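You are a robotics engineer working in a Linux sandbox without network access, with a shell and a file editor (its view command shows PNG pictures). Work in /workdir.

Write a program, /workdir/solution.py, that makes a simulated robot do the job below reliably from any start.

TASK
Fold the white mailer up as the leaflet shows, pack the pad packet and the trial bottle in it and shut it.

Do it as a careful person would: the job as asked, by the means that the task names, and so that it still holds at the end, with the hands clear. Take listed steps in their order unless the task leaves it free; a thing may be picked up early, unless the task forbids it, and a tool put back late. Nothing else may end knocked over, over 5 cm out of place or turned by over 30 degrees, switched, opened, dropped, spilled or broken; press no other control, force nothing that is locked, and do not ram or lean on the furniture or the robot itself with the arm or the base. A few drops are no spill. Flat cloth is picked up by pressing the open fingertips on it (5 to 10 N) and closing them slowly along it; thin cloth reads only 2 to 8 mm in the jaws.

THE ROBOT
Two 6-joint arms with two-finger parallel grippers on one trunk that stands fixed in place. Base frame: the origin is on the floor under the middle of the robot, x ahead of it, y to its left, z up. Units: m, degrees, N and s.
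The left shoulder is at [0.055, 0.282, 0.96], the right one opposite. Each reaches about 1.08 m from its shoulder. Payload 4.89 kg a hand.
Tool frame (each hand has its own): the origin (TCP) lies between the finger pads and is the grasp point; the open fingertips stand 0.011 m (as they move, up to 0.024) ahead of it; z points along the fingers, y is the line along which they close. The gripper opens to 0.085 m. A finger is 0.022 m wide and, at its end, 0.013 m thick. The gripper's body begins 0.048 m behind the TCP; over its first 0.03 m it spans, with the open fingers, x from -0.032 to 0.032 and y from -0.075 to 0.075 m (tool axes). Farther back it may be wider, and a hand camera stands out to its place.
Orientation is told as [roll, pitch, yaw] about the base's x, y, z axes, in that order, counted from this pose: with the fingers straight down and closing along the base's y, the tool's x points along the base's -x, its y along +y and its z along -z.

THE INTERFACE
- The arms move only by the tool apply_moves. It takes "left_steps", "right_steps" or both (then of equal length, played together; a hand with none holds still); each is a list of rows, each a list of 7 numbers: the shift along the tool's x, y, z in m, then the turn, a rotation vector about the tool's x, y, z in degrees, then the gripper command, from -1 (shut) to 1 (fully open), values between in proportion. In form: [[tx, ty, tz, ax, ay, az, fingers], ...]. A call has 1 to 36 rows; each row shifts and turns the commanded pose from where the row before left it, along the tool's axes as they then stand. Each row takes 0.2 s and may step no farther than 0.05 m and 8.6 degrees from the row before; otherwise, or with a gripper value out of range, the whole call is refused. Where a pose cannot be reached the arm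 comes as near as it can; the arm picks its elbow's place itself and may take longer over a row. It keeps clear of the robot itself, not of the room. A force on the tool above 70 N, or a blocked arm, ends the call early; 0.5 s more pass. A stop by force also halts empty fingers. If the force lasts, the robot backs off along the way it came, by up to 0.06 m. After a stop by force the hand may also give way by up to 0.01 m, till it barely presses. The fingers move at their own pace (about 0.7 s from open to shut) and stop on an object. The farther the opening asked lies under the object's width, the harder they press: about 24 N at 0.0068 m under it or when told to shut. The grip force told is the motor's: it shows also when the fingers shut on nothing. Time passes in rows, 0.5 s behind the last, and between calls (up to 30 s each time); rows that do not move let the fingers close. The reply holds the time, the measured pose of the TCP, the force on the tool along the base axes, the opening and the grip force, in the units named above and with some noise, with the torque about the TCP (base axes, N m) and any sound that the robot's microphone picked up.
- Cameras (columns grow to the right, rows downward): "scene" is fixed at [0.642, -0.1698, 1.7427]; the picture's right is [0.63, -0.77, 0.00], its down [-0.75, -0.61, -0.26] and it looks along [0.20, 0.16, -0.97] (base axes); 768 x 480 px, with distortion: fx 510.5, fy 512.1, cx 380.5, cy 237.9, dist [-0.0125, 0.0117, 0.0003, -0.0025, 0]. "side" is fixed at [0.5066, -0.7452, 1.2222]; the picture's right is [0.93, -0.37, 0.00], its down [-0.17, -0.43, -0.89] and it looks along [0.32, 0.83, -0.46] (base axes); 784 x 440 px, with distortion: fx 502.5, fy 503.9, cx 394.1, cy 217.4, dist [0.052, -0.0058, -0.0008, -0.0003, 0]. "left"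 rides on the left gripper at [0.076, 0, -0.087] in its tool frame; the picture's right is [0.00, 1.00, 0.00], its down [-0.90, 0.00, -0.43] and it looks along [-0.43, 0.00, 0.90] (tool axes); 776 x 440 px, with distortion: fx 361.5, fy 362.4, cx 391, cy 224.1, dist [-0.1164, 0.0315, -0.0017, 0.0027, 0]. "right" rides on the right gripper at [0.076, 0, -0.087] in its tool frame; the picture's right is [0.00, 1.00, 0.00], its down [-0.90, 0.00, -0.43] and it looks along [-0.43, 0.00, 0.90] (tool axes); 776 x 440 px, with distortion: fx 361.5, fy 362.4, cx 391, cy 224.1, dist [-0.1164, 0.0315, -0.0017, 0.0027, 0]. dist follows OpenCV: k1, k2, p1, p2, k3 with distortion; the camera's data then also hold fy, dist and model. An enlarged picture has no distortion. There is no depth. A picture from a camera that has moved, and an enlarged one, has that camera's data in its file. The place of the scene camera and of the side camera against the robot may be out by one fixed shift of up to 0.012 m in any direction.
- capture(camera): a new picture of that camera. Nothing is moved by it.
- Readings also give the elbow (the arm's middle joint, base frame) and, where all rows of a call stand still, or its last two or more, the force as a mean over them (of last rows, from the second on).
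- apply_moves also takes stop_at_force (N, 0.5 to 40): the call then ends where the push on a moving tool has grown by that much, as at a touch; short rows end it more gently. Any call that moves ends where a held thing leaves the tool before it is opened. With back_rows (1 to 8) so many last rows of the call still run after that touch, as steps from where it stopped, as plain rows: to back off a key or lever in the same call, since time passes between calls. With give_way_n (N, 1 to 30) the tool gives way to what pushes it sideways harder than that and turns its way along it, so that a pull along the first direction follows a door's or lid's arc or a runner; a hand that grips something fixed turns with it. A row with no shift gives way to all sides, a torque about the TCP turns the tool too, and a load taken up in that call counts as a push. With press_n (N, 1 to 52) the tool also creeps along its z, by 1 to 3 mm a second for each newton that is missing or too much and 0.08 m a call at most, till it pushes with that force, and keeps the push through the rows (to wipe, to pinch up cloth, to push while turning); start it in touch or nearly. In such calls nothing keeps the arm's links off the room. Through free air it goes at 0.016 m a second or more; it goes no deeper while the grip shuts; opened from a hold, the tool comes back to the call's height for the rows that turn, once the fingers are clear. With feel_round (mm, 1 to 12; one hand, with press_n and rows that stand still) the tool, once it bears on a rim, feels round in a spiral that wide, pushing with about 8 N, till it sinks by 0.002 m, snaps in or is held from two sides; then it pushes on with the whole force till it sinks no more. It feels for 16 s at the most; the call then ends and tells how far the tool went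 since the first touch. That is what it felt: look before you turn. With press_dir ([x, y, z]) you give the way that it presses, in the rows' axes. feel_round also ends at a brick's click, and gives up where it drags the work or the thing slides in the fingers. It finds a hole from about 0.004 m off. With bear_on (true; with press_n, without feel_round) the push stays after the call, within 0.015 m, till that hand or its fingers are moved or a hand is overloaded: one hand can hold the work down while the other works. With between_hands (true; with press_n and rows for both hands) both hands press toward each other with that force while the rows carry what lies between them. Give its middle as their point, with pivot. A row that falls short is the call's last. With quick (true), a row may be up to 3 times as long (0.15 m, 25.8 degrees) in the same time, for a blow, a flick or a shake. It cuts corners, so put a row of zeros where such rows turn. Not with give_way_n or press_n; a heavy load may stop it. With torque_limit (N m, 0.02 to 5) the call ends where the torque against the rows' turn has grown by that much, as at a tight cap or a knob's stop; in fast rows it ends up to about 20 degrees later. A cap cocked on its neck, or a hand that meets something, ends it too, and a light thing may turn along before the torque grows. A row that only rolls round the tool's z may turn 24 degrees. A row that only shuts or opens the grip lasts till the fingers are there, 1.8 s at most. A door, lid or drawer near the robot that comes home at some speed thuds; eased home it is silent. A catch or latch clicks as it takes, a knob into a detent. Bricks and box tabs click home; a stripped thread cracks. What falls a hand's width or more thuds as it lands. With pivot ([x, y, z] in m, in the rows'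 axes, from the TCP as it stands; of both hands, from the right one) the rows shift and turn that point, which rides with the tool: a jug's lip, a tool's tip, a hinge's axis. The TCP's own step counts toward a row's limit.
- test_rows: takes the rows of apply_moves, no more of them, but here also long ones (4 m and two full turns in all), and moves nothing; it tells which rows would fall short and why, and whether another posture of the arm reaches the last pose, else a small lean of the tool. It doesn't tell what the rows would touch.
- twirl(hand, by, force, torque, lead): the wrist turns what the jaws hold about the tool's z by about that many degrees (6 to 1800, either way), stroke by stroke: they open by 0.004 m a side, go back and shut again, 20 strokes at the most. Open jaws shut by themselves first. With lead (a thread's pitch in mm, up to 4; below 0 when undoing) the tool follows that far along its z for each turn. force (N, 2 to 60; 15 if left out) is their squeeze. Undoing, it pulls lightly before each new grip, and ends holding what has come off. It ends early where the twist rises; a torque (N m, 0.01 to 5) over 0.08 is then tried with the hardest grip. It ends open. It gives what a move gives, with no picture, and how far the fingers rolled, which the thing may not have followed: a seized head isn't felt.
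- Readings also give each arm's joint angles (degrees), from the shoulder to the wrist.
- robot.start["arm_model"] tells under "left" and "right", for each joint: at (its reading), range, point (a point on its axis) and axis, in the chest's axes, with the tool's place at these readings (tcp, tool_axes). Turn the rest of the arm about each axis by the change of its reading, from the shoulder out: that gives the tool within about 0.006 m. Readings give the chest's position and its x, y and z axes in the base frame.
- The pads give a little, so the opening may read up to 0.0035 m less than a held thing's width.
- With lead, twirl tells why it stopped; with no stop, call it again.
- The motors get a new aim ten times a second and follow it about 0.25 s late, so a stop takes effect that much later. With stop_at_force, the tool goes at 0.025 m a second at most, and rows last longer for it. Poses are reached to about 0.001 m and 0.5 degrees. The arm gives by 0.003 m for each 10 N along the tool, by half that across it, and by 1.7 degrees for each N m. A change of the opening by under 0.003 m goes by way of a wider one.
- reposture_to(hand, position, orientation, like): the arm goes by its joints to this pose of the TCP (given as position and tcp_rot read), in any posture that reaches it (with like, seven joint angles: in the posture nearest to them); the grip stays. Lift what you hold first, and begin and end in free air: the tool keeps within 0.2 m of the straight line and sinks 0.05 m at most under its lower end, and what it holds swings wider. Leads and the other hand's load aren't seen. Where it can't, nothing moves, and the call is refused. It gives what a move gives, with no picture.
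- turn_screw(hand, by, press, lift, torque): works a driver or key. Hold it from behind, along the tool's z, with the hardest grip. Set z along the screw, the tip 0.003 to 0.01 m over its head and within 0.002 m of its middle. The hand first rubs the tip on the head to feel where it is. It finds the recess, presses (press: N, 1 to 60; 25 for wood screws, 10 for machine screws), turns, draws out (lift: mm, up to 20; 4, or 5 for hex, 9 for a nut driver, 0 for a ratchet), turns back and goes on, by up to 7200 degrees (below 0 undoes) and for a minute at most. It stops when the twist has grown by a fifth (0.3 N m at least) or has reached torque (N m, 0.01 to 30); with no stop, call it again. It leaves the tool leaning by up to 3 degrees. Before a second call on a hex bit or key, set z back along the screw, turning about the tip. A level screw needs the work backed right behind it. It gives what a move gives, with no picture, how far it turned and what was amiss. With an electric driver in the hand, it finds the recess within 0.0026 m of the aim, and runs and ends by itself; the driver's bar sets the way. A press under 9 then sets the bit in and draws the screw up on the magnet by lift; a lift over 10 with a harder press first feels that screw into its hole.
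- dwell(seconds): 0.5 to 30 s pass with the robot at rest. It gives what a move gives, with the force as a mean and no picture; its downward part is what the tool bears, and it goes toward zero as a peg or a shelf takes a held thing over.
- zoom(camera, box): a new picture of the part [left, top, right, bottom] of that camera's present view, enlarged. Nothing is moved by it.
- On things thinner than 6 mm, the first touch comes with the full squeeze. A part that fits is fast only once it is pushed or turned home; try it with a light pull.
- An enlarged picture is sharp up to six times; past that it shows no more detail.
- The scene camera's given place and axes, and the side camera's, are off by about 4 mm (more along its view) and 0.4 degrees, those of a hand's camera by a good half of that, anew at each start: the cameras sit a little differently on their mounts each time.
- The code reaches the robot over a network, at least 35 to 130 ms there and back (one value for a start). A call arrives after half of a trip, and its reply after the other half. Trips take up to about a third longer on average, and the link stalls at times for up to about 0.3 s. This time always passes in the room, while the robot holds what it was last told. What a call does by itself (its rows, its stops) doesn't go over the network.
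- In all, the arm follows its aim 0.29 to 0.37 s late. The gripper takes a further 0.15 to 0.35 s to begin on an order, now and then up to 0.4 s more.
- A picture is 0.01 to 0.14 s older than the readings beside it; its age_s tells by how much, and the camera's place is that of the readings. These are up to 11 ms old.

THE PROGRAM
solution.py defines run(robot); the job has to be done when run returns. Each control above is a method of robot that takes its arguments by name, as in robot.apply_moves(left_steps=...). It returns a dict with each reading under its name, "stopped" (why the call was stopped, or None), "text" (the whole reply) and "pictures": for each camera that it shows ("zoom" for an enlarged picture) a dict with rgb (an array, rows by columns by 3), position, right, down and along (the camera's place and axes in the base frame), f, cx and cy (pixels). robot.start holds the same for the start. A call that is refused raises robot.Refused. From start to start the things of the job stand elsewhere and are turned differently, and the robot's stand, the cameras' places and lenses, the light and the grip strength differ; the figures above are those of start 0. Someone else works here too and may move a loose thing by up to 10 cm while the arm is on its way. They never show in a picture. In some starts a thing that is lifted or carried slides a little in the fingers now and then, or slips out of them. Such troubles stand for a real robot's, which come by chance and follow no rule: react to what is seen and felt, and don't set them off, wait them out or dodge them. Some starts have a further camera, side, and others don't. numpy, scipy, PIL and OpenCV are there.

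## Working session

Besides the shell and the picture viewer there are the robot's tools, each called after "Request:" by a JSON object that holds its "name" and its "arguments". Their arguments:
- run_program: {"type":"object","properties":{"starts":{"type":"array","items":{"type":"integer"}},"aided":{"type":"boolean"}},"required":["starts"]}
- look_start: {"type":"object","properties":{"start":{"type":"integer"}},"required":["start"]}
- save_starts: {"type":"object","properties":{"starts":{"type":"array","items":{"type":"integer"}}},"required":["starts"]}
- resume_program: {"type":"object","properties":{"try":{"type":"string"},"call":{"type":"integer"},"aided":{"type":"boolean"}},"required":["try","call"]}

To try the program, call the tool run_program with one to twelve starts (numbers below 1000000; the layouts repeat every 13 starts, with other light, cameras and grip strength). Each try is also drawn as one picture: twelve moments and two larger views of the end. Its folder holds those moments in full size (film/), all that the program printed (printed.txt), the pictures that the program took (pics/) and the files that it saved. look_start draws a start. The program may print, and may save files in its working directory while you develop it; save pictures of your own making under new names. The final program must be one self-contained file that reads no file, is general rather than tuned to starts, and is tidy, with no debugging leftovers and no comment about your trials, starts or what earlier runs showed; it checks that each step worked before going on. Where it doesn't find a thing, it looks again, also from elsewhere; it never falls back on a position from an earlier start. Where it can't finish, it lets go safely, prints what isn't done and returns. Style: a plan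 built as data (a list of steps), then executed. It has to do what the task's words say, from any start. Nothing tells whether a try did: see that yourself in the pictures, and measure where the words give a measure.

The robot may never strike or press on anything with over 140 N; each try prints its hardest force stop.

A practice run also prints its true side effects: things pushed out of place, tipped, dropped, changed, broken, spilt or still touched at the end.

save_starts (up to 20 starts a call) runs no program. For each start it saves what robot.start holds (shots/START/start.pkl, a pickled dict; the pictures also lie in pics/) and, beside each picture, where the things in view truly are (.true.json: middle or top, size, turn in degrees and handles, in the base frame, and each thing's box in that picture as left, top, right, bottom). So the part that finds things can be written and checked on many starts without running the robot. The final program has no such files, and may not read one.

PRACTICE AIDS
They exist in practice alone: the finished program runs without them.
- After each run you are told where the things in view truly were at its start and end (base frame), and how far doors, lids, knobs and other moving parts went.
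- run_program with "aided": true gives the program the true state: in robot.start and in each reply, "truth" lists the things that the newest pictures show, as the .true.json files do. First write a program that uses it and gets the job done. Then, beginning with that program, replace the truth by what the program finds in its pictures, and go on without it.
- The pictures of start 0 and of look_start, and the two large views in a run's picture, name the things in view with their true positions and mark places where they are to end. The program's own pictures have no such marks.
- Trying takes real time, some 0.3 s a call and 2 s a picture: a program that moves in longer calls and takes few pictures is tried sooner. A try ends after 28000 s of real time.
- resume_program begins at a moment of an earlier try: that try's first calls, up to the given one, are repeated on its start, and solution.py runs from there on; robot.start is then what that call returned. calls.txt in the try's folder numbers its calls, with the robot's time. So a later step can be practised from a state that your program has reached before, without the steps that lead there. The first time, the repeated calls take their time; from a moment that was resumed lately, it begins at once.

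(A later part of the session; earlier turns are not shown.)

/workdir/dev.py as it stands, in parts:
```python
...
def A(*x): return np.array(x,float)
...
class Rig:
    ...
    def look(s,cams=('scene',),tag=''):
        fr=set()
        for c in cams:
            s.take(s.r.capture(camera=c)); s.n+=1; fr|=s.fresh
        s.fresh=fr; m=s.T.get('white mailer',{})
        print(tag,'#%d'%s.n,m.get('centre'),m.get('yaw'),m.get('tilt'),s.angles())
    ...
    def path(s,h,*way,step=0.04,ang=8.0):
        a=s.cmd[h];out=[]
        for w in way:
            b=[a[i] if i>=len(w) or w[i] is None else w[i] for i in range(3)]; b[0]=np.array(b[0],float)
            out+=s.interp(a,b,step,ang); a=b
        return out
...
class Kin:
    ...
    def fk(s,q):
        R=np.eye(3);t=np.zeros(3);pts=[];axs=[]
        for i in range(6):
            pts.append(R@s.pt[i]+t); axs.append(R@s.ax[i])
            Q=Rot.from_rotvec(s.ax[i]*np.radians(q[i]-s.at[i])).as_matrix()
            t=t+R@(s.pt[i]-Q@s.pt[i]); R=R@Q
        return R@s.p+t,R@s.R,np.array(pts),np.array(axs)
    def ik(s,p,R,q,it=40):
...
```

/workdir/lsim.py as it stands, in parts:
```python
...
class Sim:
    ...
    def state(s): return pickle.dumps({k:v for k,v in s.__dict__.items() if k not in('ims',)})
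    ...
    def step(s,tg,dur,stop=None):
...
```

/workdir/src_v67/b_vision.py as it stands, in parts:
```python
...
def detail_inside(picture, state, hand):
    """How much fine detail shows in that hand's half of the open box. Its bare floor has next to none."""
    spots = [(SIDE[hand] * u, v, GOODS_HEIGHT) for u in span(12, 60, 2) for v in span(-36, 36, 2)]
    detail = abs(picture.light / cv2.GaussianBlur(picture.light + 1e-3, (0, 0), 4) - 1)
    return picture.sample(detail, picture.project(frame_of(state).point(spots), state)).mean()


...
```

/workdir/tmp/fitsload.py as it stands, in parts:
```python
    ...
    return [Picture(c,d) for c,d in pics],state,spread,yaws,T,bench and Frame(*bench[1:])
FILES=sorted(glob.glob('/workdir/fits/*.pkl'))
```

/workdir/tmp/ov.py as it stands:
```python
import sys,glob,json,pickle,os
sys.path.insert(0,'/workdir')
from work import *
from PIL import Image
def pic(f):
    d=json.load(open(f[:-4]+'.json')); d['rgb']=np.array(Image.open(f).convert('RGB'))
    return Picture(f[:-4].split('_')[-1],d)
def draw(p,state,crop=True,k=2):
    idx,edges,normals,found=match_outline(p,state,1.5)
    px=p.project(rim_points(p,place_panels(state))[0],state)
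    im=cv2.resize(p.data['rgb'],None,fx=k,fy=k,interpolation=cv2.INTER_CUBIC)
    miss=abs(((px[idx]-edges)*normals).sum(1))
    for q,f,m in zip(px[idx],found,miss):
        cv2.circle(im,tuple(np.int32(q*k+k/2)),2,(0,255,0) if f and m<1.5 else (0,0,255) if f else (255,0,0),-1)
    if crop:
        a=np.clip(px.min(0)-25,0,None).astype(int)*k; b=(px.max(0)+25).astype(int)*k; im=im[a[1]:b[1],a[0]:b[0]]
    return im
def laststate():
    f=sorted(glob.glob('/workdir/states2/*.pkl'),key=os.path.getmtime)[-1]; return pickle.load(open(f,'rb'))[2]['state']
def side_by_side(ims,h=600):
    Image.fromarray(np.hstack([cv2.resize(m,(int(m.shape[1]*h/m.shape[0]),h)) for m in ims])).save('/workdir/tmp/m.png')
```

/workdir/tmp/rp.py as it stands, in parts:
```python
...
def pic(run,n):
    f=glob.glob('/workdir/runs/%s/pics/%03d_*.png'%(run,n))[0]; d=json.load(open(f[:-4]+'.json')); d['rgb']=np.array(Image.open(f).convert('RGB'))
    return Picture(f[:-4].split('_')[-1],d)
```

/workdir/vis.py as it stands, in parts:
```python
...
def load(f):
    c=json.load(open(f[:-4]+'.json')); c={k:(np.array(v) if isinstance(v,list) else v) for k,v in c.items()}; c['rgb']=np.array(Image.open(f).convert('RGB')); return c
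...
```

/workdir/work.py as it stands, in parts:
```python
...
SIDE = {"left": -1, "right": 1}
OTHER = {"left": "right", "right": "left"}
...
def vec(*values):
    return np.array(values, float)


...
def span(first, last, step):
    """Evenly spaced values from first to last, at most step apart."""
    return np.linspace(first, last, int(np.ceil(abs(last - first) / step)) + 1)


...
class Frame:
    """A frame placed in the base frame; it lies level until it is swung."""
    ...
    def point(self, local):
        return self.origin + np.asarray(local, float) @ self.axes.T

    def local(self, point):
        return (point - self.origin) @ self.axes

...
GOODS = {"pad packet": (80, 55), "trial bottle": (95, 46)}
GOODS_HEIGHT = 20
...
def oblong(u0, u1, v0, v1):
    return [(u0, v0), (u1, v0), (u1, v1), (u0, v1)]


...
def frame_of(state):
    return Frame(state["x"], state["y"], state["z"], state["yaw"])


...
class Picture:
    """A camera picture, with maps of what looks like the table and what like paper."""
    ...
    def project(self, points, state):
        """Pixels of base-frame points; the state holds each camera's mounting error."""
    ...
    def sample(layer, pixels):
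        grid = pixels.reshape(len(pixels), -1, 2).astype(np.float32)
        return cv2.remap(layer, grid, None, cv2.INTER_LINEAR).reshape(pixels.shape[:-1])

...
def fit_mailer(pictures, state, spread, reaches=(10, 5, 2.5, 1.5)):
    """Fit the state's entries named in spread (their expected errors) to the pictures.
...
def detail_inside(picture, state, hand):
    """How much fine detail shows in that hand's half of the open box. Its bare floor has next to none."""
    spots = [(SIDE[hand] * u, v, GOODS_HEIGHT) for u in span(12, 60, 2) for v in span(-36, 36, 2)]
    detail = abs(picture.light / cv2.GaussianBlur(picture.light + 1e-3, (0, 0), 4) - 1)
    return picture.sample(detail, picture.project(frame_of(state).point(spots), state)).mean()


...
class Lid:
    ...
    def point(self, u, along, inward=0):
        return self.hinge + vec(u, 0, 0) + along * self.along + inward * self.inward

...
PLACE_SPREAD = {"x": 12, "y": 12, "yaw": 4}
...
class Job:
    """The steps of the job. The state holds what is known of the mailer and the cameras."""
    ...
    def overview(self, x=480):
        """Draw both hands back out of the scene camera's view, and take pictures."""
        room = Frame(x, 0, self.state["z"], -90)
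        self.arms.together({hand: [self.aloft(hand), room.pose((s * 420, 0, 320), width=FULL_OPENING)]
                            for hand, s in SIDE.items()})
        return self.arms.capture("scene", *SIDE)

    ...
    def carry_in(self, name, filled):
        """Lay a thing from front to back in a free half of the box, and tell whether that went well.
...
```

View /workdir/tmp/ends.png

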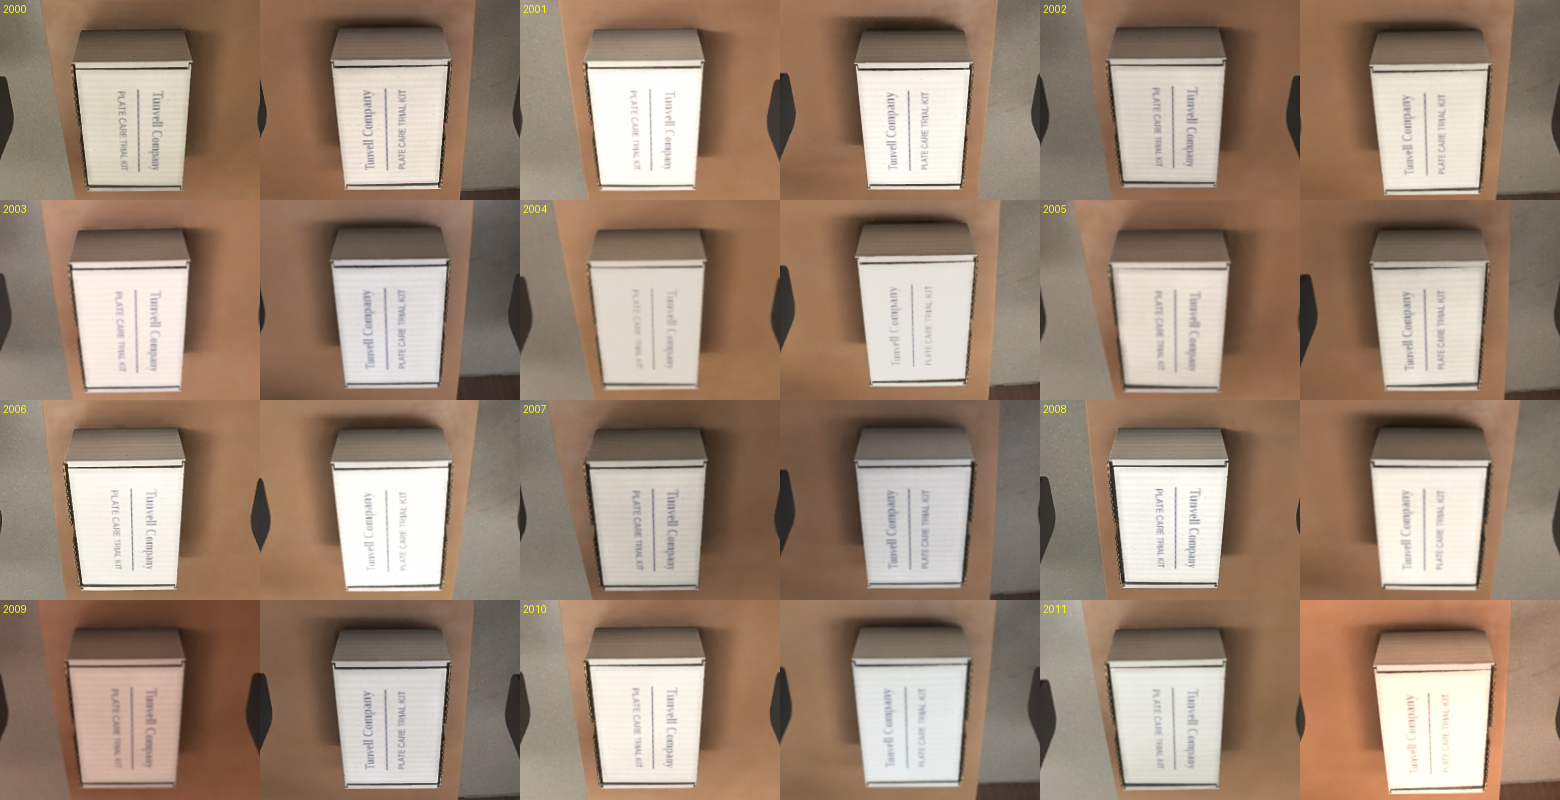

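```bash
cd /workdir && sed -n 120,170p dev.py; cat > tmp/dry.py <<'EOF'
"kinematic dry run of the plan (from the aligned blank on) for a given table edge"
import sys; sys.path.insert(0,'/workdir')
import numpy as np, pickle, work as W
from dev import Kin
st=pickle.load(open('/workdir/shots/0/start.pkl','rb')); kin={h:Kin(st,h) for h in W.SIDE}
def dry(edge,slant=0,dy=0,dyaw=0,z=740):
    class R: start=st
    job=W.Job(R()); A=job.arms; q={h:np.delete(st[h+'_joint angles'],2) for h in W.SIDE}; cur=['']; bad={}
    def send(paths,options):
        for h,p in paths.items():
            for b in p:
                q[h],e=kin[h].ik(b.point/1000,b.axes,q[h],60)
                fr=sys._getframe()
                while fr and not isinstance(fr.f_locals.get('self'),W.Job): fr=fr.f_back
                k=(cur[0],h,fr.f_code.co_name,fr.f_lineno)
                if e>0.001: bad[k]=max(bad.get(k,0),round(e*1000))
                pts=kin[h].fk(q[h])[2][3:]; c=np.hypot(np.maximum(0,edge/1000-pts[:,0]),np.maximum(0,pts[:,2]-z/1000)).min()
                if c<0.08: bad[k+('low',)]=round(c*1000)
            A.aim[h]=p[-1]
    A.send=send; A.wait=lambda s:None; A.measured=lambda h:A.aim[h]; A.force=lambda h:W.vec(0,0,2.2)
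    wd=[2]; A.width=lambda h:wd[0]; A.capture=lambda *c:[None for _ in c]
    job.locate=lambda *a:True; W.paper_share=lambda *a:0
    job.bench=W.Frame(edge+W.WORK_DEPTH,0,z,slant-90)
    o=job.bench.point((-dy,0,0)); job.state.update(x=o[0],y=o[1],z=z,yaw=slant-90+dyaw)
    job.overview(); job.feel_table=lambda:None; job.find_bench=lambda p:True; W.fit_mailer=lambda p,s,*a:(s,1)
    job.find=lambda n:job.overview(); W.find_goods=lambda p,s:job.goods
    job.goods={'pad packet':W.Frame(*job.bench.point((-380,60,0)),0),'trial bottle':W.Frame(*job.bench.point((380,60,0)),0)}
    job.holds=lambda *a:True; job.slide_in_hand=lambda *a:0
    job.stays_folded=lambda hand,folded,sprung,v=0:(job.state.update(folded),job.look(hand,v=v),True)[-1]
    ls=job.lock_side; job.lock_side=lambda *a:ls(*a) or True
    job.is_shut=lambda:job.look(*W.SIDE)
    for i,(task,step,*a) in enumerate(W.PLAN):
        cur[0]=i
        if i in(0,2,3): continue
        if i>=14: wd[0]=6
        if i==14: wd[0]=2
        try:
            if step is W.Job.pack: job.look(*W.SIDE); job.carry_in(a[0],[])
            else: step(job,*a)
        except W.Trouble as t: print('trouble',i,t)
    return bad
if __name__=='__main__':
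    for e in map(float,sys.argv[1:]):
        b={}
        for a in((0,0,0),(0,20,2),(0,-20,-2)):
            for k,v in dry(e,*a).items(): b[k]=max(b.get(k,0),v)
        print(e,b)
EOF
time python3 tmp/dry.py 540 590 690 715 740
```

```text
        C=np.array(start['chest position'])
        s.at=np.array(m['at'])[idx]; s.rng=np.array(m['range'])[idx]
        s.pt=np.array(m['point'])[idx]+C; s.ax=np.array(m['axis'])[idx]; s.ax/=np.linalg.norm(s.ax,axis=1)[:,None]
        s.p=np.array(m['tcp'])+C; s.R=np.array(m['tool_axes']).T
    def fk(s,q):
        R=np.eye(3);t=np.zeros(3);pts=[];axs=[]
        for i in range(6):
            pts.append(R@s.pt[i]+t); axs.append(R@s.ax[i])
            Q=Rot.from_rotvec(s.ax[i]*np.radians(q[i]-s.at[i])).as_matrix()
            t=t+R@(s.pt[i]-Q@s.pt[i]); R=R@Q
        return R@s.p+t,R@s.R,np.array(pts),np.array(axs)
    def ik(s,p,R,q,it=40):
        q=np.array(q,float)
        for _ in range(it):
            P,Q,pts,axs=s.fk(q)
            e=np.r_[p-P,0.3*Rot.from_matrix(R@Q.T).as_rotvec()]
            if np.linalg.norm(e)<2e-4: break
            J=np.r_[np.cross(axs,P-pts).T,0.3*axs.T]
            d=np.degrees(J.T@np.linalg.solve(J@J.T+1e-4*np.eye(6),e))
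            q=np.clip(q+d*min(1,20/abs(d).max()),s.rng[:,0],s.rng[:,1])
        return q,np.linalg.norm(e)
    def solve(s,p,R):
        for q6 in(0,120,-120):
            q,e=s.ik(p,R,[0,30,90,120,90,q6],100)
            if e<0.001: return q
        raise RuntimeError('no ik %s %s'%(p,np.round(q)))
def px(c,p):
    d=np.array(p)-c['position']; z=d@c['along']
    return c['cx']+c['f']*(d@c['right'])/z, c['cy']+c['f']*(d@c['down'])/z, c['f']/z
def zoom(g,cam,p,half=0.1,tag=''):
    c=g.r.start['pictures'][cam] if 'cams' not in g.__dict__ else g.cams[cam]
    x,y,k=px(c,p); half*=k; H,W=c['rgb'].shape[:2]
    r=g.r.zoom(camera=cam,box=[int(max(0,x-half*1.7)),int(max(0,y-half)),int(min(W,x+half*1.7)),int(min(H,y+half))]); g.take(r); g.n+=1
    m=g.T.get('white mailer',{})
    print(tag,'z#%d'%g.n,m.get('centre'),m.get('yaw'),m.get('tilt'),g.angles())
    return r
def Rzy(z,y):
    z=A(*z)/np.linalg.norm(z); y=A(*y); y=y-z*(y@z); y/=np.linalg.norm(y); return np.array([np.cross(y,z),y,z]).T
540.0 {}
590.0 {}
690.0 {}
715.0 {(5, 'left', 'raise_walls', 1138): 76, (5, 'left', 'raise_walls', 1139): 62, (5, 'left', 'raise_walls', 1142): 64}
740.0 {(5, 'left', 'raise_walls', 1138): 272, (5, 'left', 'raise_walls', 1138, 'low'): 0, (5, 'left', 'raise_walls', 1139): 268, (5, 'left', 'raise_walls', 1139, 'low'): 0, (5, 'left', 'raise_walls', 1142): 267, (5, 'right', 'raise_walls', 1143): 202, (5, 'right', 'raise_walls', 1145): 202, (29, 'left', 'tuck_flap', 1433): 70, (29, 'left', 'tuck_flap', 1434): 37, (29, 'left', 'tuck_flap', 1441): 70}
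real	0m20.783s
user	0m20.735s
sys	0m0.068s
```

```bash
cd /workdir && python3 tmp/dry.py 695 700 705 710; python3 - <<'EOF'
import json,glob
for s in range(200,213):
    try:
        t=json.load(open(glob.glob(f'shots/{s}/pics/*scene.true.json')[0]))
    except Exception as e: print(s,e); continue
    t=t['things'] if isinstance(t,dict) else t
    print(s%13,[(x['name'][:7],[round(v*1000) for v in x['centre'][:2]],round(x['yaw'])) for x in t if x['name'] in('white mailer','pad packet','trial bottle') or 'leaflet' in x['name']])
EOF
```

```text
695.0 {}
700.0 {}
705.0 {}
710.0 {(5, 'left', 'raise_walls', 1138): 19}
5 [('white m', [802, -90], 42), ('pad pac', [775, 238], -36), ('trial b', [985, -239], -35)]
6 [('white m', [787, 79], -67), ('pad pac', [725, 424], 166), ('trial b', [794, -194], -30)]
7 [('white m', [730, -14], -75), ('pad pac', [825, 251], -54), ('trial b', [737, -279], 171)]
8 [('white m', [748, -65], -50), ('pad pac', [857, 282], 23), ('trial b', [779, -390], -33)]
9 [('white m', [786, -57], -117), ('pad pac', [783, 223], -80), ('trial b', [825, -472], 46)]
10 [('white m', [854, -95], 80), ('pad pac', [965, 397], 86), ('trial b', [800, -430], 179)]
11 [('white m', [741, 19], -62), ('pad pac', [691, 314], 68), ('trial b', [739, -337], -176)]
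12 [('white m', [801, -44], -2), ('pad pac', [707, 445], 67), ('trial b', [753, -217], -82)]
0 [('white m', [729, -36], -55), ('pad pac', [858, 331], 96), ('trial b', [777, -315], 146)]
1 [('white m', [768, -104], -130), ('pad pac', [708, 136], 163), ('trial b', [752, -415], -88)]
2 [('white m', [828, -17], 51), ('pad pac', [726, 370], -160), ('trial b', [856, -351], 33)]
3 [('white m', [757, -59], -69), ('pad pac', [810, 250], -168), ('trial b', [771, -324], -167)]
4 [('white m', [749, 106], -92), ('pad pac', [916, 352], -1), ('trial b', [661, -228], -73)]
```

```bash
cd /workdir && cat tmp/seq.py mont.py tmp/rp.py; head -5 runs/068_start2008/calls.txt; awk 'NR>200 && NR<300' runs/068_start2008/calls.txt | cut -c1-70 | paste - - - | cut -c1-200
```

```text
import sys,glob,difflib
def seq(d):
    L=[l.split() for l in open(d+'/calls.txt') if l[0].isdigit()]
    return ''.join(l[3][0] if l[3][0]!='a' else '.' for l in L),L
D=sorted(glob.glob('/workdir/runs/%03d_*'%int(sys.argv[1])))
for d in D:
    s,L=seq(d); i=s.find('d'); s=s[i:]
    import re
    print(d.split('start')[1],i,re.sub(r'(\.+|c+|d+)',lambda m:{'.':str(len(m[0])),'c':'_abcdefgh'[min(8,len(m[0]))],'d':'~'}[m[0][0]],s))
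import sys,glob,os
from PIL import Image,ImageDraw
# usage: mont.py [rundir|last] pattern cols width [from to]
run=sys.argv[1]
if run.startswith('last'): run=sorted(glob.glob('/workdir/runs/*'),key=lambda p:int(os.path.basename(p).split('_')[0]))[-1-int(run[4:] or 0)]
elif run.isdigit(): run=glob.glob('/workdir/runs/%03d_*'%int(run))[0]
pat=sys.argv[2]; cols=int(sys.argv[3]); w=int(sys.argv[4])
fs=sorted(glob.glob(run+'/'+pat+'.png'))
if len(sys.argv)>5: fs=fs[int(sys.argv[5]):int(sys.argv[6]) if len(sys.argv)>6 else None]
if not fs: Image.new('RGB',(8,8)).save('/workdir/tmp/m.png'); sys.exit('no pictures')
ims=[Image.open(f).convert('RGB') for f in fs]
ims=[m.resize((w,int(m.height*w/m.width)),Image.LANCZOS) for m in ims]
h=max(m.height for m in ims)
W=Image.new('RGB',(w*cols,h*((len(ims)+cols-1)//cols)))
for i,m in enumerate(ims):
    ImageDraw.Draw(m).text((3,3),os.path.basename(fs[i])[:-4],fill=(255,255,0)); W.paste(m,((i%cols)*w,(i//cols)*h))
W.save('/workdir/tmp/m.png'); print(run,len(ims),W.size)
import sys,json,glob; sys.path.insert(0,'/workdir'); sys.path.insert(0,'/workdir/tmp')
from ov import *
from PIL import Image
def pic(run,n):
    f=glob.glob('/workdir/runs/%s/pics/%03d_*.png'%(run,n))[0]; d=json.load(open(f[:-4]+'.json')); d['rgb']=np.array(Image.open(f).convert('RGB'))
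    return Picture(f[:-4].split('_')[-1],d)
1 2.4 s apply_moves
2 2.4 s capture
3 2.5 s capture
4 2.6 s capture
5 7.0 s apply_moves
201 356.1 s apply_moves	202 357.8 s apply_moves	203 360.1 s apply_moves
204 363.4 s apply_moves	205 365.7 s apply_moves	206 367.0 s apply_moves
207 368.7 s apply_moves	208 371.2 s apply_moves	209 374.3 s apply_moves
210 374.4 s capture	211 374.4 s capture	212 378.3 s apply_moves
213 380.2 s apply_moves	214 381.5 s apply_moves	215 383.2 s apply_moves
216 385.2 s apply_moves	217 385.2 s capture	218 385.3 s capture
219 385.3 s capture	220 388.8 s apply_moves	221 388.8 s capture
222 388.9 s capture	223 388.9 s capture	224 391.9 s apply_moves
225 391.9 s capture	226 393.3 s apply_moves	227 395.4 s apply_moves
228 397.3 s apply_moves	229 398.2 s apply_moves	230 400.9 s apply_moves
231 404.2 s apply_moves	232 404.2 s capture	233 404.3 s capture
234 404.4 s capture	235 407.1 s apply_moves	236 411.3 s apply_moves
237 413.0 s apply_moves	238 414.7 s apply_moves	239 417.8 s apply_moves
240 417.8 s capture	241 417.9 s capture	242 418.0 s capture
243 421.4 s apply_moves	244 421.5 s capture	245 421.6 s capture
246 421.6 s capture	247 423.4 s apply_moves	248 423.5 s capture
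249 423.5 s capture	250 423.6 s capture	251 426.8 s apply_moves
252 426.9 s capture	253 426.9 s capture	254 427.0 s capture
255 430.4 s apply_moves	256 430.5 s capture	257 430.6 s capture
258 430.6 s capture	259 434.0 s apply_moves	260 434.1 s capture
261 435.4 s apply_moves	262 437.5 s apply_moves	263 439.4 s apply_moves
264 440.3 s apply_moves	265 442.8 s apply_moves	266 445.9 s apply_moves
267 445.9 s capture	268 446.0 s capture	269 446.2 s capture
270 448.9 s apply_moves	271 452.9 s apply_moves	272 454.6 s apply_moves
273 456.3 s apply_moves	274 459.4 s apply_moves	275 459.4 s capture
276 459.5 s capture	277 459.6 s capture	278 460.7 s apply_moves
279 460.7 s capture	280 460.8 s capture	281 460.8 s capture
282 461.9 s apply_moves	283 461.9 s capture	284 462.0 s capture
285 462.0 s capture	286 465.8 s apply_moves	287 468.5 s apply_moves
288 470.9 s apply_moves	289 471.9 s apply_moves	290 471.9 s capture
291 472.0 s capture	292 477.9 s apply_moves	293 484.6 s apply_moves
294 490.3 s apply_moves	295 490.3 s capture	296 490.4 s capture
297 492.5 s apply_moves	298 494.0 s apply_moves	299 495.7 s apply_moves
```

```bash
cd /workdir && cat > tmp/pm.py <<'EOF'
import sys,glob,os
from PIL import Image,ImageDraw
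# pm.py run cols width n n n ...
run,cols,w=sys.argv[1],int(sys.argv[2]),int(sys.argv[3])
fs=[glob.glob(f'/workdir/runs/{run}/pics/{int(n):03d}_*.png')[0] for n in sys.argv[4:]]
ims=[Image.open(f).convert('RGB') for f in fs]; ims=[m.resize((w,int(m.height*w/m.width)),Image.LANCZOS) for m in ims]
h=max(m.height for m in ims); W=Image.new('RGB',(w*cols,h*((len(ims)+cols-1)//cols)))
for i,m in enumerate(ims):
    ImageDraw.Draw(m).text((3,3),os.path.basename(fs[i])[:-4],fill=(255,255,0)); W.paste(m,((i%cols)*w,(i//cols)*h))
W.save('/workdir/tmp/m.png')
EOF
ls runs/068_start2008/pics | grep png | awk -F_ '$1>215 && $1<300' | tr '\n' ' '
```

```text
237_scene.png 238_right.png 244_scene.png 245_left.png 246_right.png 248_scene.png 249_left.png 250_right.png 252_left.png 259_scene.png 260_right.png 261_left.png 267_scene.png 268_left.png 269_right.png 271_scene.png 272_left.png 273_right.png 275_scene.png 276_left.png 277_right.png 279_scene.png 280_left.png 281_right.png 283_scene.png 284_left.png 285_right.png 287_right.png 294_scene.png 295_left.png 296_right.png 
```

```bash
cd /workdir && python3 tmp/pm.py 068_start2008 3 520 245 246 260 261 268 269 271 276 277
```

```text
(no output)
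```

View /workdir/tmp/m.png

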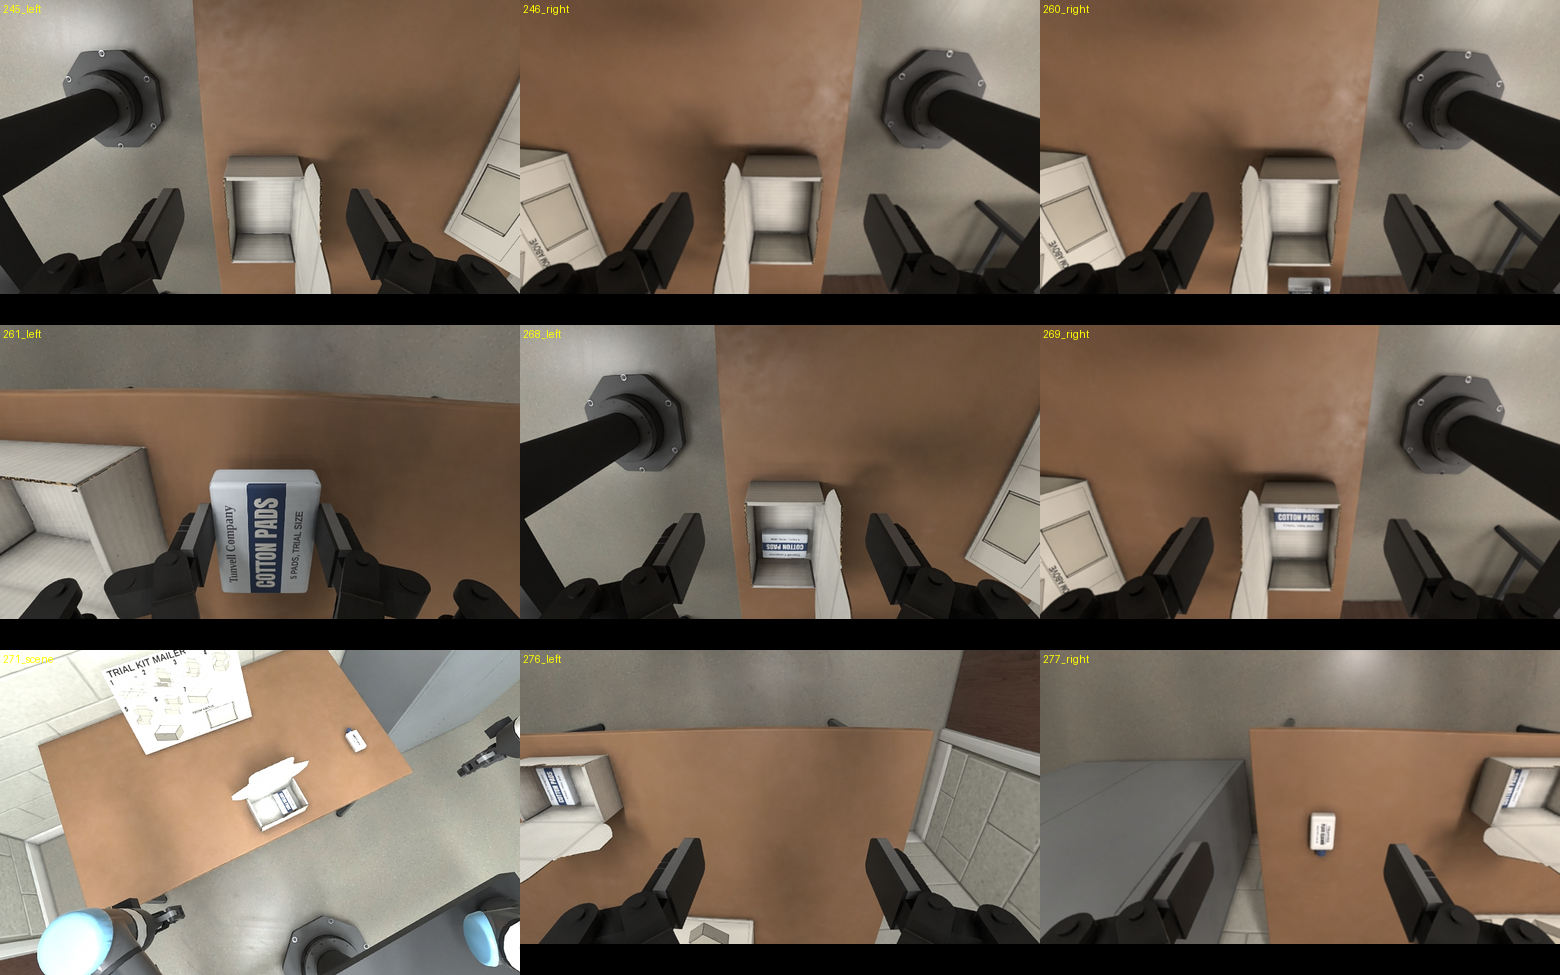

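```bash
cd /workdir && for d in runs/067_*; do echo -n "${d##*start}: "; grep detail $d/log.txt | awk '{printf "%s ", $2}'; echo; done; cat tmp/ov.py | head -30
cat > tmp/det.py <<'EOF'
import sys; sys.path.insert(0,'/workdir/tmp')
from rp import *
st={'x':684,'y':5,'z':740,'yaw':-90,'front wall':90,'back wall':87}
for h in SIDE:
    for n in('outer wall','wall top','inner wall','front ear','back ear'): st[h+' '+n]=90
tiles=[]
for ns in((245,246),(268,269)):
    P=[pic('068_start2008',n) for n in ns]
    for p in P:
        s,q=fit_mailer([p],st,{**PLACE_SPREAD,'back wall':8},(16,12,8,5,2.5,1.5))
        print(p.camera,round(q,2),round(s['x']),round(s['y']),detail_inside(p,s,OTHER[p.camera]))
        im=p.data['rgb'].copy(); hand=OTHER[p.camera]
        c=p.project(frame_of(s).point([(SIDE[hand]*u,v,20) for u,v in oblong(12,60,-36,36)]),s)
        m=c.mean(0).astype(int); im=cv2.resize(im[m[1]-70:m[1]+70,m[0]-70:m[0]+70],None,fx=3,fy=3,interpolation=cv2.INTER_CUBIC)
        cv2.polylines(im,[((c-m+70)*3).astype(np.int32)],True,(255,0,0),1); tiles.append(im)
Image.fromarray(np.hstack(tiles)).save('/workdir/tmp/m.png')
EOF
python3 tmp/det.py
```

```text
1003: 0.023 0.027 0.023 0.137 0.022 0.139 0.129 0.131 
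136: 0.022 0.045 0.025 0.177 0.027 0.176 0.157 0.175 
245: 0.023 0.023 0.021 0.027 0.022 0.186 0.022 0.187 0.139 0.190 
250: 0.027 0.023 0.030 0.156 0.026 0.156 0.157 0.160 
300: 0.023 0.022 0.024 0.171 0.024 0.173 0.123 0.176 
301: 0.024 0.024 0.024 0.171 0.022 0.171 0.141 0.169 
302: 0.024 0.038 0.027 0.152 0.026 0.148 0.145 0.155 
303: 0.025 0.046 0.024 0.133 0.025 0.120 0.146 0.129 
304: 0.026 0.022 0.022 0.123 0.024 0.121 0.154 0.123 
305: 0.019 0.032 0.018 0.133 0.018 0.148 0.122 0.147 
306: 0.019 0.022 0.020 0.152 0.020 0.145 0.103 0.141 
307: 0.026 0.024 0.029 0.135 0.031 0.143 0.153 0.136 
import sys,glob,json,pickle,os
sys.path.insert(0,'/workdir')
from work import *
from PIL import Image
def pic(f):
    d=json.load(open(f[:-4]+'.json')); d['rgb']=np.array(Image.open(f).convert('RGB'))
    return Picture(f[:-4].split('_')[-1],d)
def draw(p,state,crop=True,k=2):
    idx,edges,normals,found=match_outline(p,state,1.5)
    px=p.project(rim_points(p,place_panels(state))[0],state)
    im=cv2.resize(p.data['rgb'],None,fx=k,fy=k,interpolation=cv2.INTER_CUBIC)
    miss=abs(((px[idx]-edges)*normals).sum(1))
    for q,f,m in zip(px[idx],found,miss):
        cv2.circle(im,tuple(np.int32(q*k+k/2)),2,(0,255,0) if f and m<1.5 else (0,0,255) if f else (255,0,0),-1)
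    if crop:
        a=np.clip(px.min(0)-25,0,None).astype(int)*k; b=(px.max(0)+25).astype(int)*k; im=im[a[1]:b[1],a[0]:b[0]]
    return im
def laststate():
    f=sorted(glob.glob('/workdir/states2/*.pkl'),key=os.path.getmtime)[-1]; return pickle.load(open(f,'rb'))[2]['state']
def side_by_side(ims,h=600):
    Image.fromarray(np.hstack([cv2.resize(m,(int(m.shape[1]*h/m.shape[0]),h)) for m in ims])).save('/workdir/tmp/m.png')
left 0.83 687 6 0.024696106
right 0.55 688 6 0.036865845
left 0.83 688 6 0.18568604
right 0.56 688 6 0.037215237
```

View /workdir/tmp/m.png

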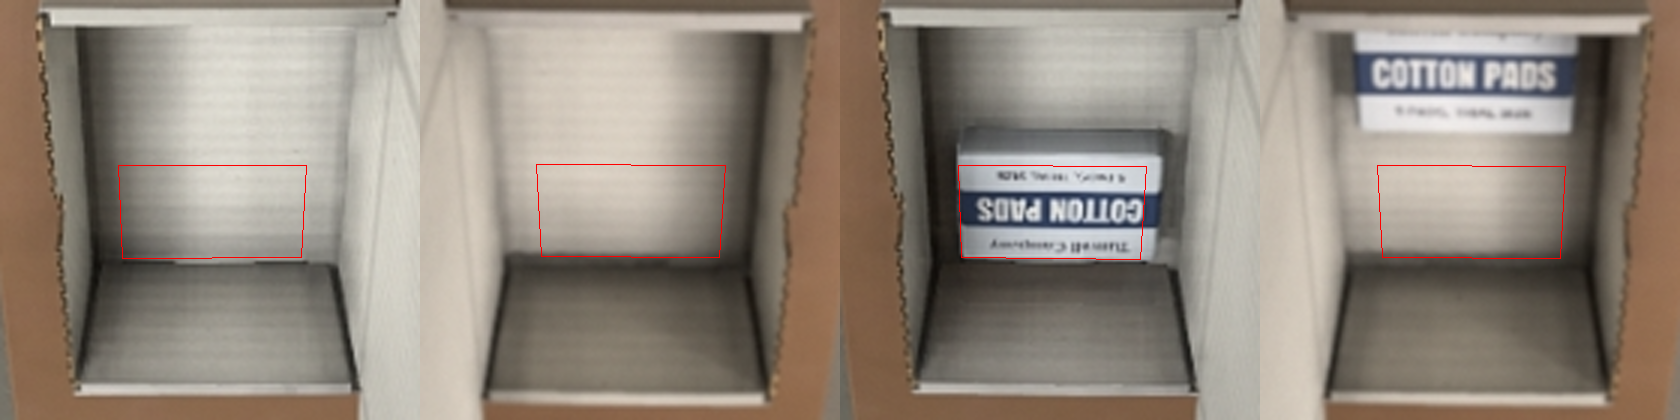

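```bash
cd /workdir && ls fits | wc -l && du -sh fits && df -h . | tail -1 && cat > tmp/det2.py <<'EOF'
import sys; sys.path.insert(0,'/workdir/tmp')
from ov import *
from multiprocessing import Pool
def det(p,s,hand,u0,u1,vv,sig):
    spots=[(SIDE[hand]*u,v,GOODS_HEIGHT) for u in span(u0,u1,2) for v in span(-vv,vv,2)]
    d=abs(p.light/cv2.GaussianBlur(p.light+1e-3,(0,0),sig)-1)
    return p.sample(d,p.project(frame_of(s).point(spots),s)).mean()
V=[(12,60,36,4),(12,52,32,4),(16,52,30,4),(16,50,30,3),(18,48,28,4)]
def one(f):
    pics,st,spread,yaws,T,b=pickle.load(open(f,'rb'))
    if len(pics)!=3 or st.get('right inner wall')!=90 or st.get('left wing') or 'lid' in st or 'back wall' not in spread or not all(n in T for n in GOODS): return []
    P=[Picture(c,d) for c,d in pics]; s,q=fit_mailer(P,st,spread)
    if q<0.5: return []
    L=[frame_of(s).local(np.array(T[n]['centre'])*1000) for n in GOODS]
    out=[]
    for p in P[1:]:
        h=OTHER[p.camera]; ins=[n for n,l in zip(GOODS,L) if 0<l[0]*SIDE[h]<70 and abs(l[1])<40]
        R=np.array([[det(p,{**s,'x':s['x']+a,'y':s['y']+c},h,*v) for a,c in((0,0),(4,0),(-4,0),(0,4),(0,-4))] for v in V])
        out.append((f,ins[0] if ins else '',R))
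    return out
if __name__=='__main__':
    with Pool(8) as p: A=sum(p.map(one,sorted(glob.glob('/workdir/fits/*.pkl'))),[])
    for k in('','pad packet','trial bottle'):
        R=np.array([r for f,n,r in A if n==k]); print(k or 'empty',len(R))
        for v,r in zip(V,R.transpose(1,0,2)): print('  ',v,np.round(np.percentile(r[:,0],(0,3,50,97,100)),3),np.round(np.percentile(r,(0,2,98,100)),3))
EOF
nproc; time python3 tmp/det2.py
```

```text
390
1.1G	fits
/dev/vda        252G  5.7G   76G   8% /
2
empty 50
   (12, 60, 36, 4) [0.018 0.018 0.024 0.042 0.046] [0.015 0.016 0.047 0.064]
   (12, 52, 32, 4) [0.013 0.013 0.016 0.026 0.03 ] [0.011 0.013 0.029 0.035]
   (16, 52, 30, 4) [0.013 0.013 0.017 0.028 0.031] [0.011 0.013 0.031 0.038]
   (16, 50, 30, 3) [0.008 0.008 0.011 0.016 0.017] [0.007 0.008 0.017 0.023]
   (18, 48, 28, 4) [0.011 0.012 0.015 0.02  0.023] [0.011 0.011 0.023 0.034]
pad packet 60
   (12, 60, 36, 4) [0.12  0.122 0.152 0.187 0.19 ] [0.118 0.121 0.196 0.205]
   (12, 52, 32, 4) [0.094 0.102 0.125 0.177 0.179] [0.094 0.103 0.182 0.184]
   (16, 52, 30, 4) [0.093 0.098 0.126 0.183 0.184] [0.092 0.099 0.184 0.191]
   (16, 50, 30, 3) [0.082 0.09  0.117 0.176 0.177] [0.081 0.087 0.177 0.178]
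   (18, 48, 28, 4) [0.097 0.105 0.135 0.198 0.2  ] [0.091 0.097 0.199 0.202]
trial bottle 36
   (12, 60, 36, 4) [0.102 0.103 0.143 0.158 0.159] [0.099 0.101 0.169 0.172]
   (12, 52, 32, 4) [0.092 0.092 0.134 0.153 0.155] [0.082 0.092 0.161 0.164]
   (16, 52, 30, 4) [0.088 0.088 0.134 0.155 0.157] [0.083 0.088 0.16  0.164]
   (16, 50, 30, 3) [0.067 0.067 0.11  0.128 0.128] [0.062 0.066 0.132 0.133]
   (18, 48, 28, 4) [0.084 0.084 0.138 0.159 0.16 ] [0.078 0.081 0.161 0.166]
real	0m13.543s
user	0m24.104s
sys	0m1.537s
```

```bash
cd /workdir && sed -i 's/for u in span(12, 60, 2) for v in span(-36, 36, 2)/for u in span(12, 52, 2) for v in span(-32, 32, 2)/' src/b_vision.py && cat > tmp/packpics.py <<'EOF'
import sys,glob,os
run=sys.argv[1]
fs=sorted(os.path.basename(f)[:-4] for f in glob.glob(f'/workdir/runs/{run}/pics/*.png'))
print(run,' '.join(f.replace('_scene','S').replace('_left','L').replace('_right','R') for f in fs if int(sys.argv[2])<int(f[:3])<int(sys.argv[3])))
EOF
for s in 2000 2002 2003 2011; do python3 tmp/packpics.py 068_start$s 205 300; done
```

```text
068_start2000 210S 211R 217S 218L 219R 221S 222L 223R 225L 233L 236L 243S 244R 245L 251S 252L 253R 255S 256L 257R 259S 260L 261R 263R 270S 271L 272R 278S 279L 280R 282S 283L 284R 286S 287L 288R 293S 294L 298S 299L
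068_start2002 210S 211R 217S 218L 219R 221S 222L 223R 225L 232S 233R 234L 240S 241L 242R 244S 245L 246R 248S 249L 250R 252R 260S 261L 262R 266S 267L 268R 270S 271L 272R 274R 281S 282L 283R 289S 290L 291R 293S 294L 295R 297S 298L 299R
068_start2003 215S 216R 222S 223L 224R 226S 227L 228R 230L 234L 236L 244S 245R 246L 252S 253L 254R 256S 257L 258R 260S 261L 262R 264R 271S 272L 273R 279S 280L 281R 283S 284L 285R 287S 288L 289R 294S 295L 299S
068_start2011 209S 210L 211R 213S 214L 215R 217L 224S 225R 226L 233S 234L 235R 237S 238L 239R 241S 242L 243R 245R 252S 253L 254R 260S 261L 262R 264S 265L 266R 268S 269L 270R 275S 276L 280S 281L 286S 287L 288R 293S 294R 298S 299R
```

```bash
cd /workdir && python3 tmp/pm.py 068_start2000 4 390 225 233 236 245 && cp tmp/m.png tmp/a.png && python3 tmp/pm.py 068_start2002 4 390 252 261 262 274 && cp tmp/m.png tmp/b.png && python3 tmp/pm.py 068_start2003 4 390 230 234 236 246 && cp tmp/m.png tmp/c.png && python3 tmp/pm.py 068_start2011 4 390 217 226 234 235 && python3 -c "
from PIL import Image
import numpy as np
Image.fromarray(np.vstack([np.array(Image.open('tmp/%s.png'%n)) for n in 'abcm'])).save('tmp/m.png')"
```

```text
(no output)
```

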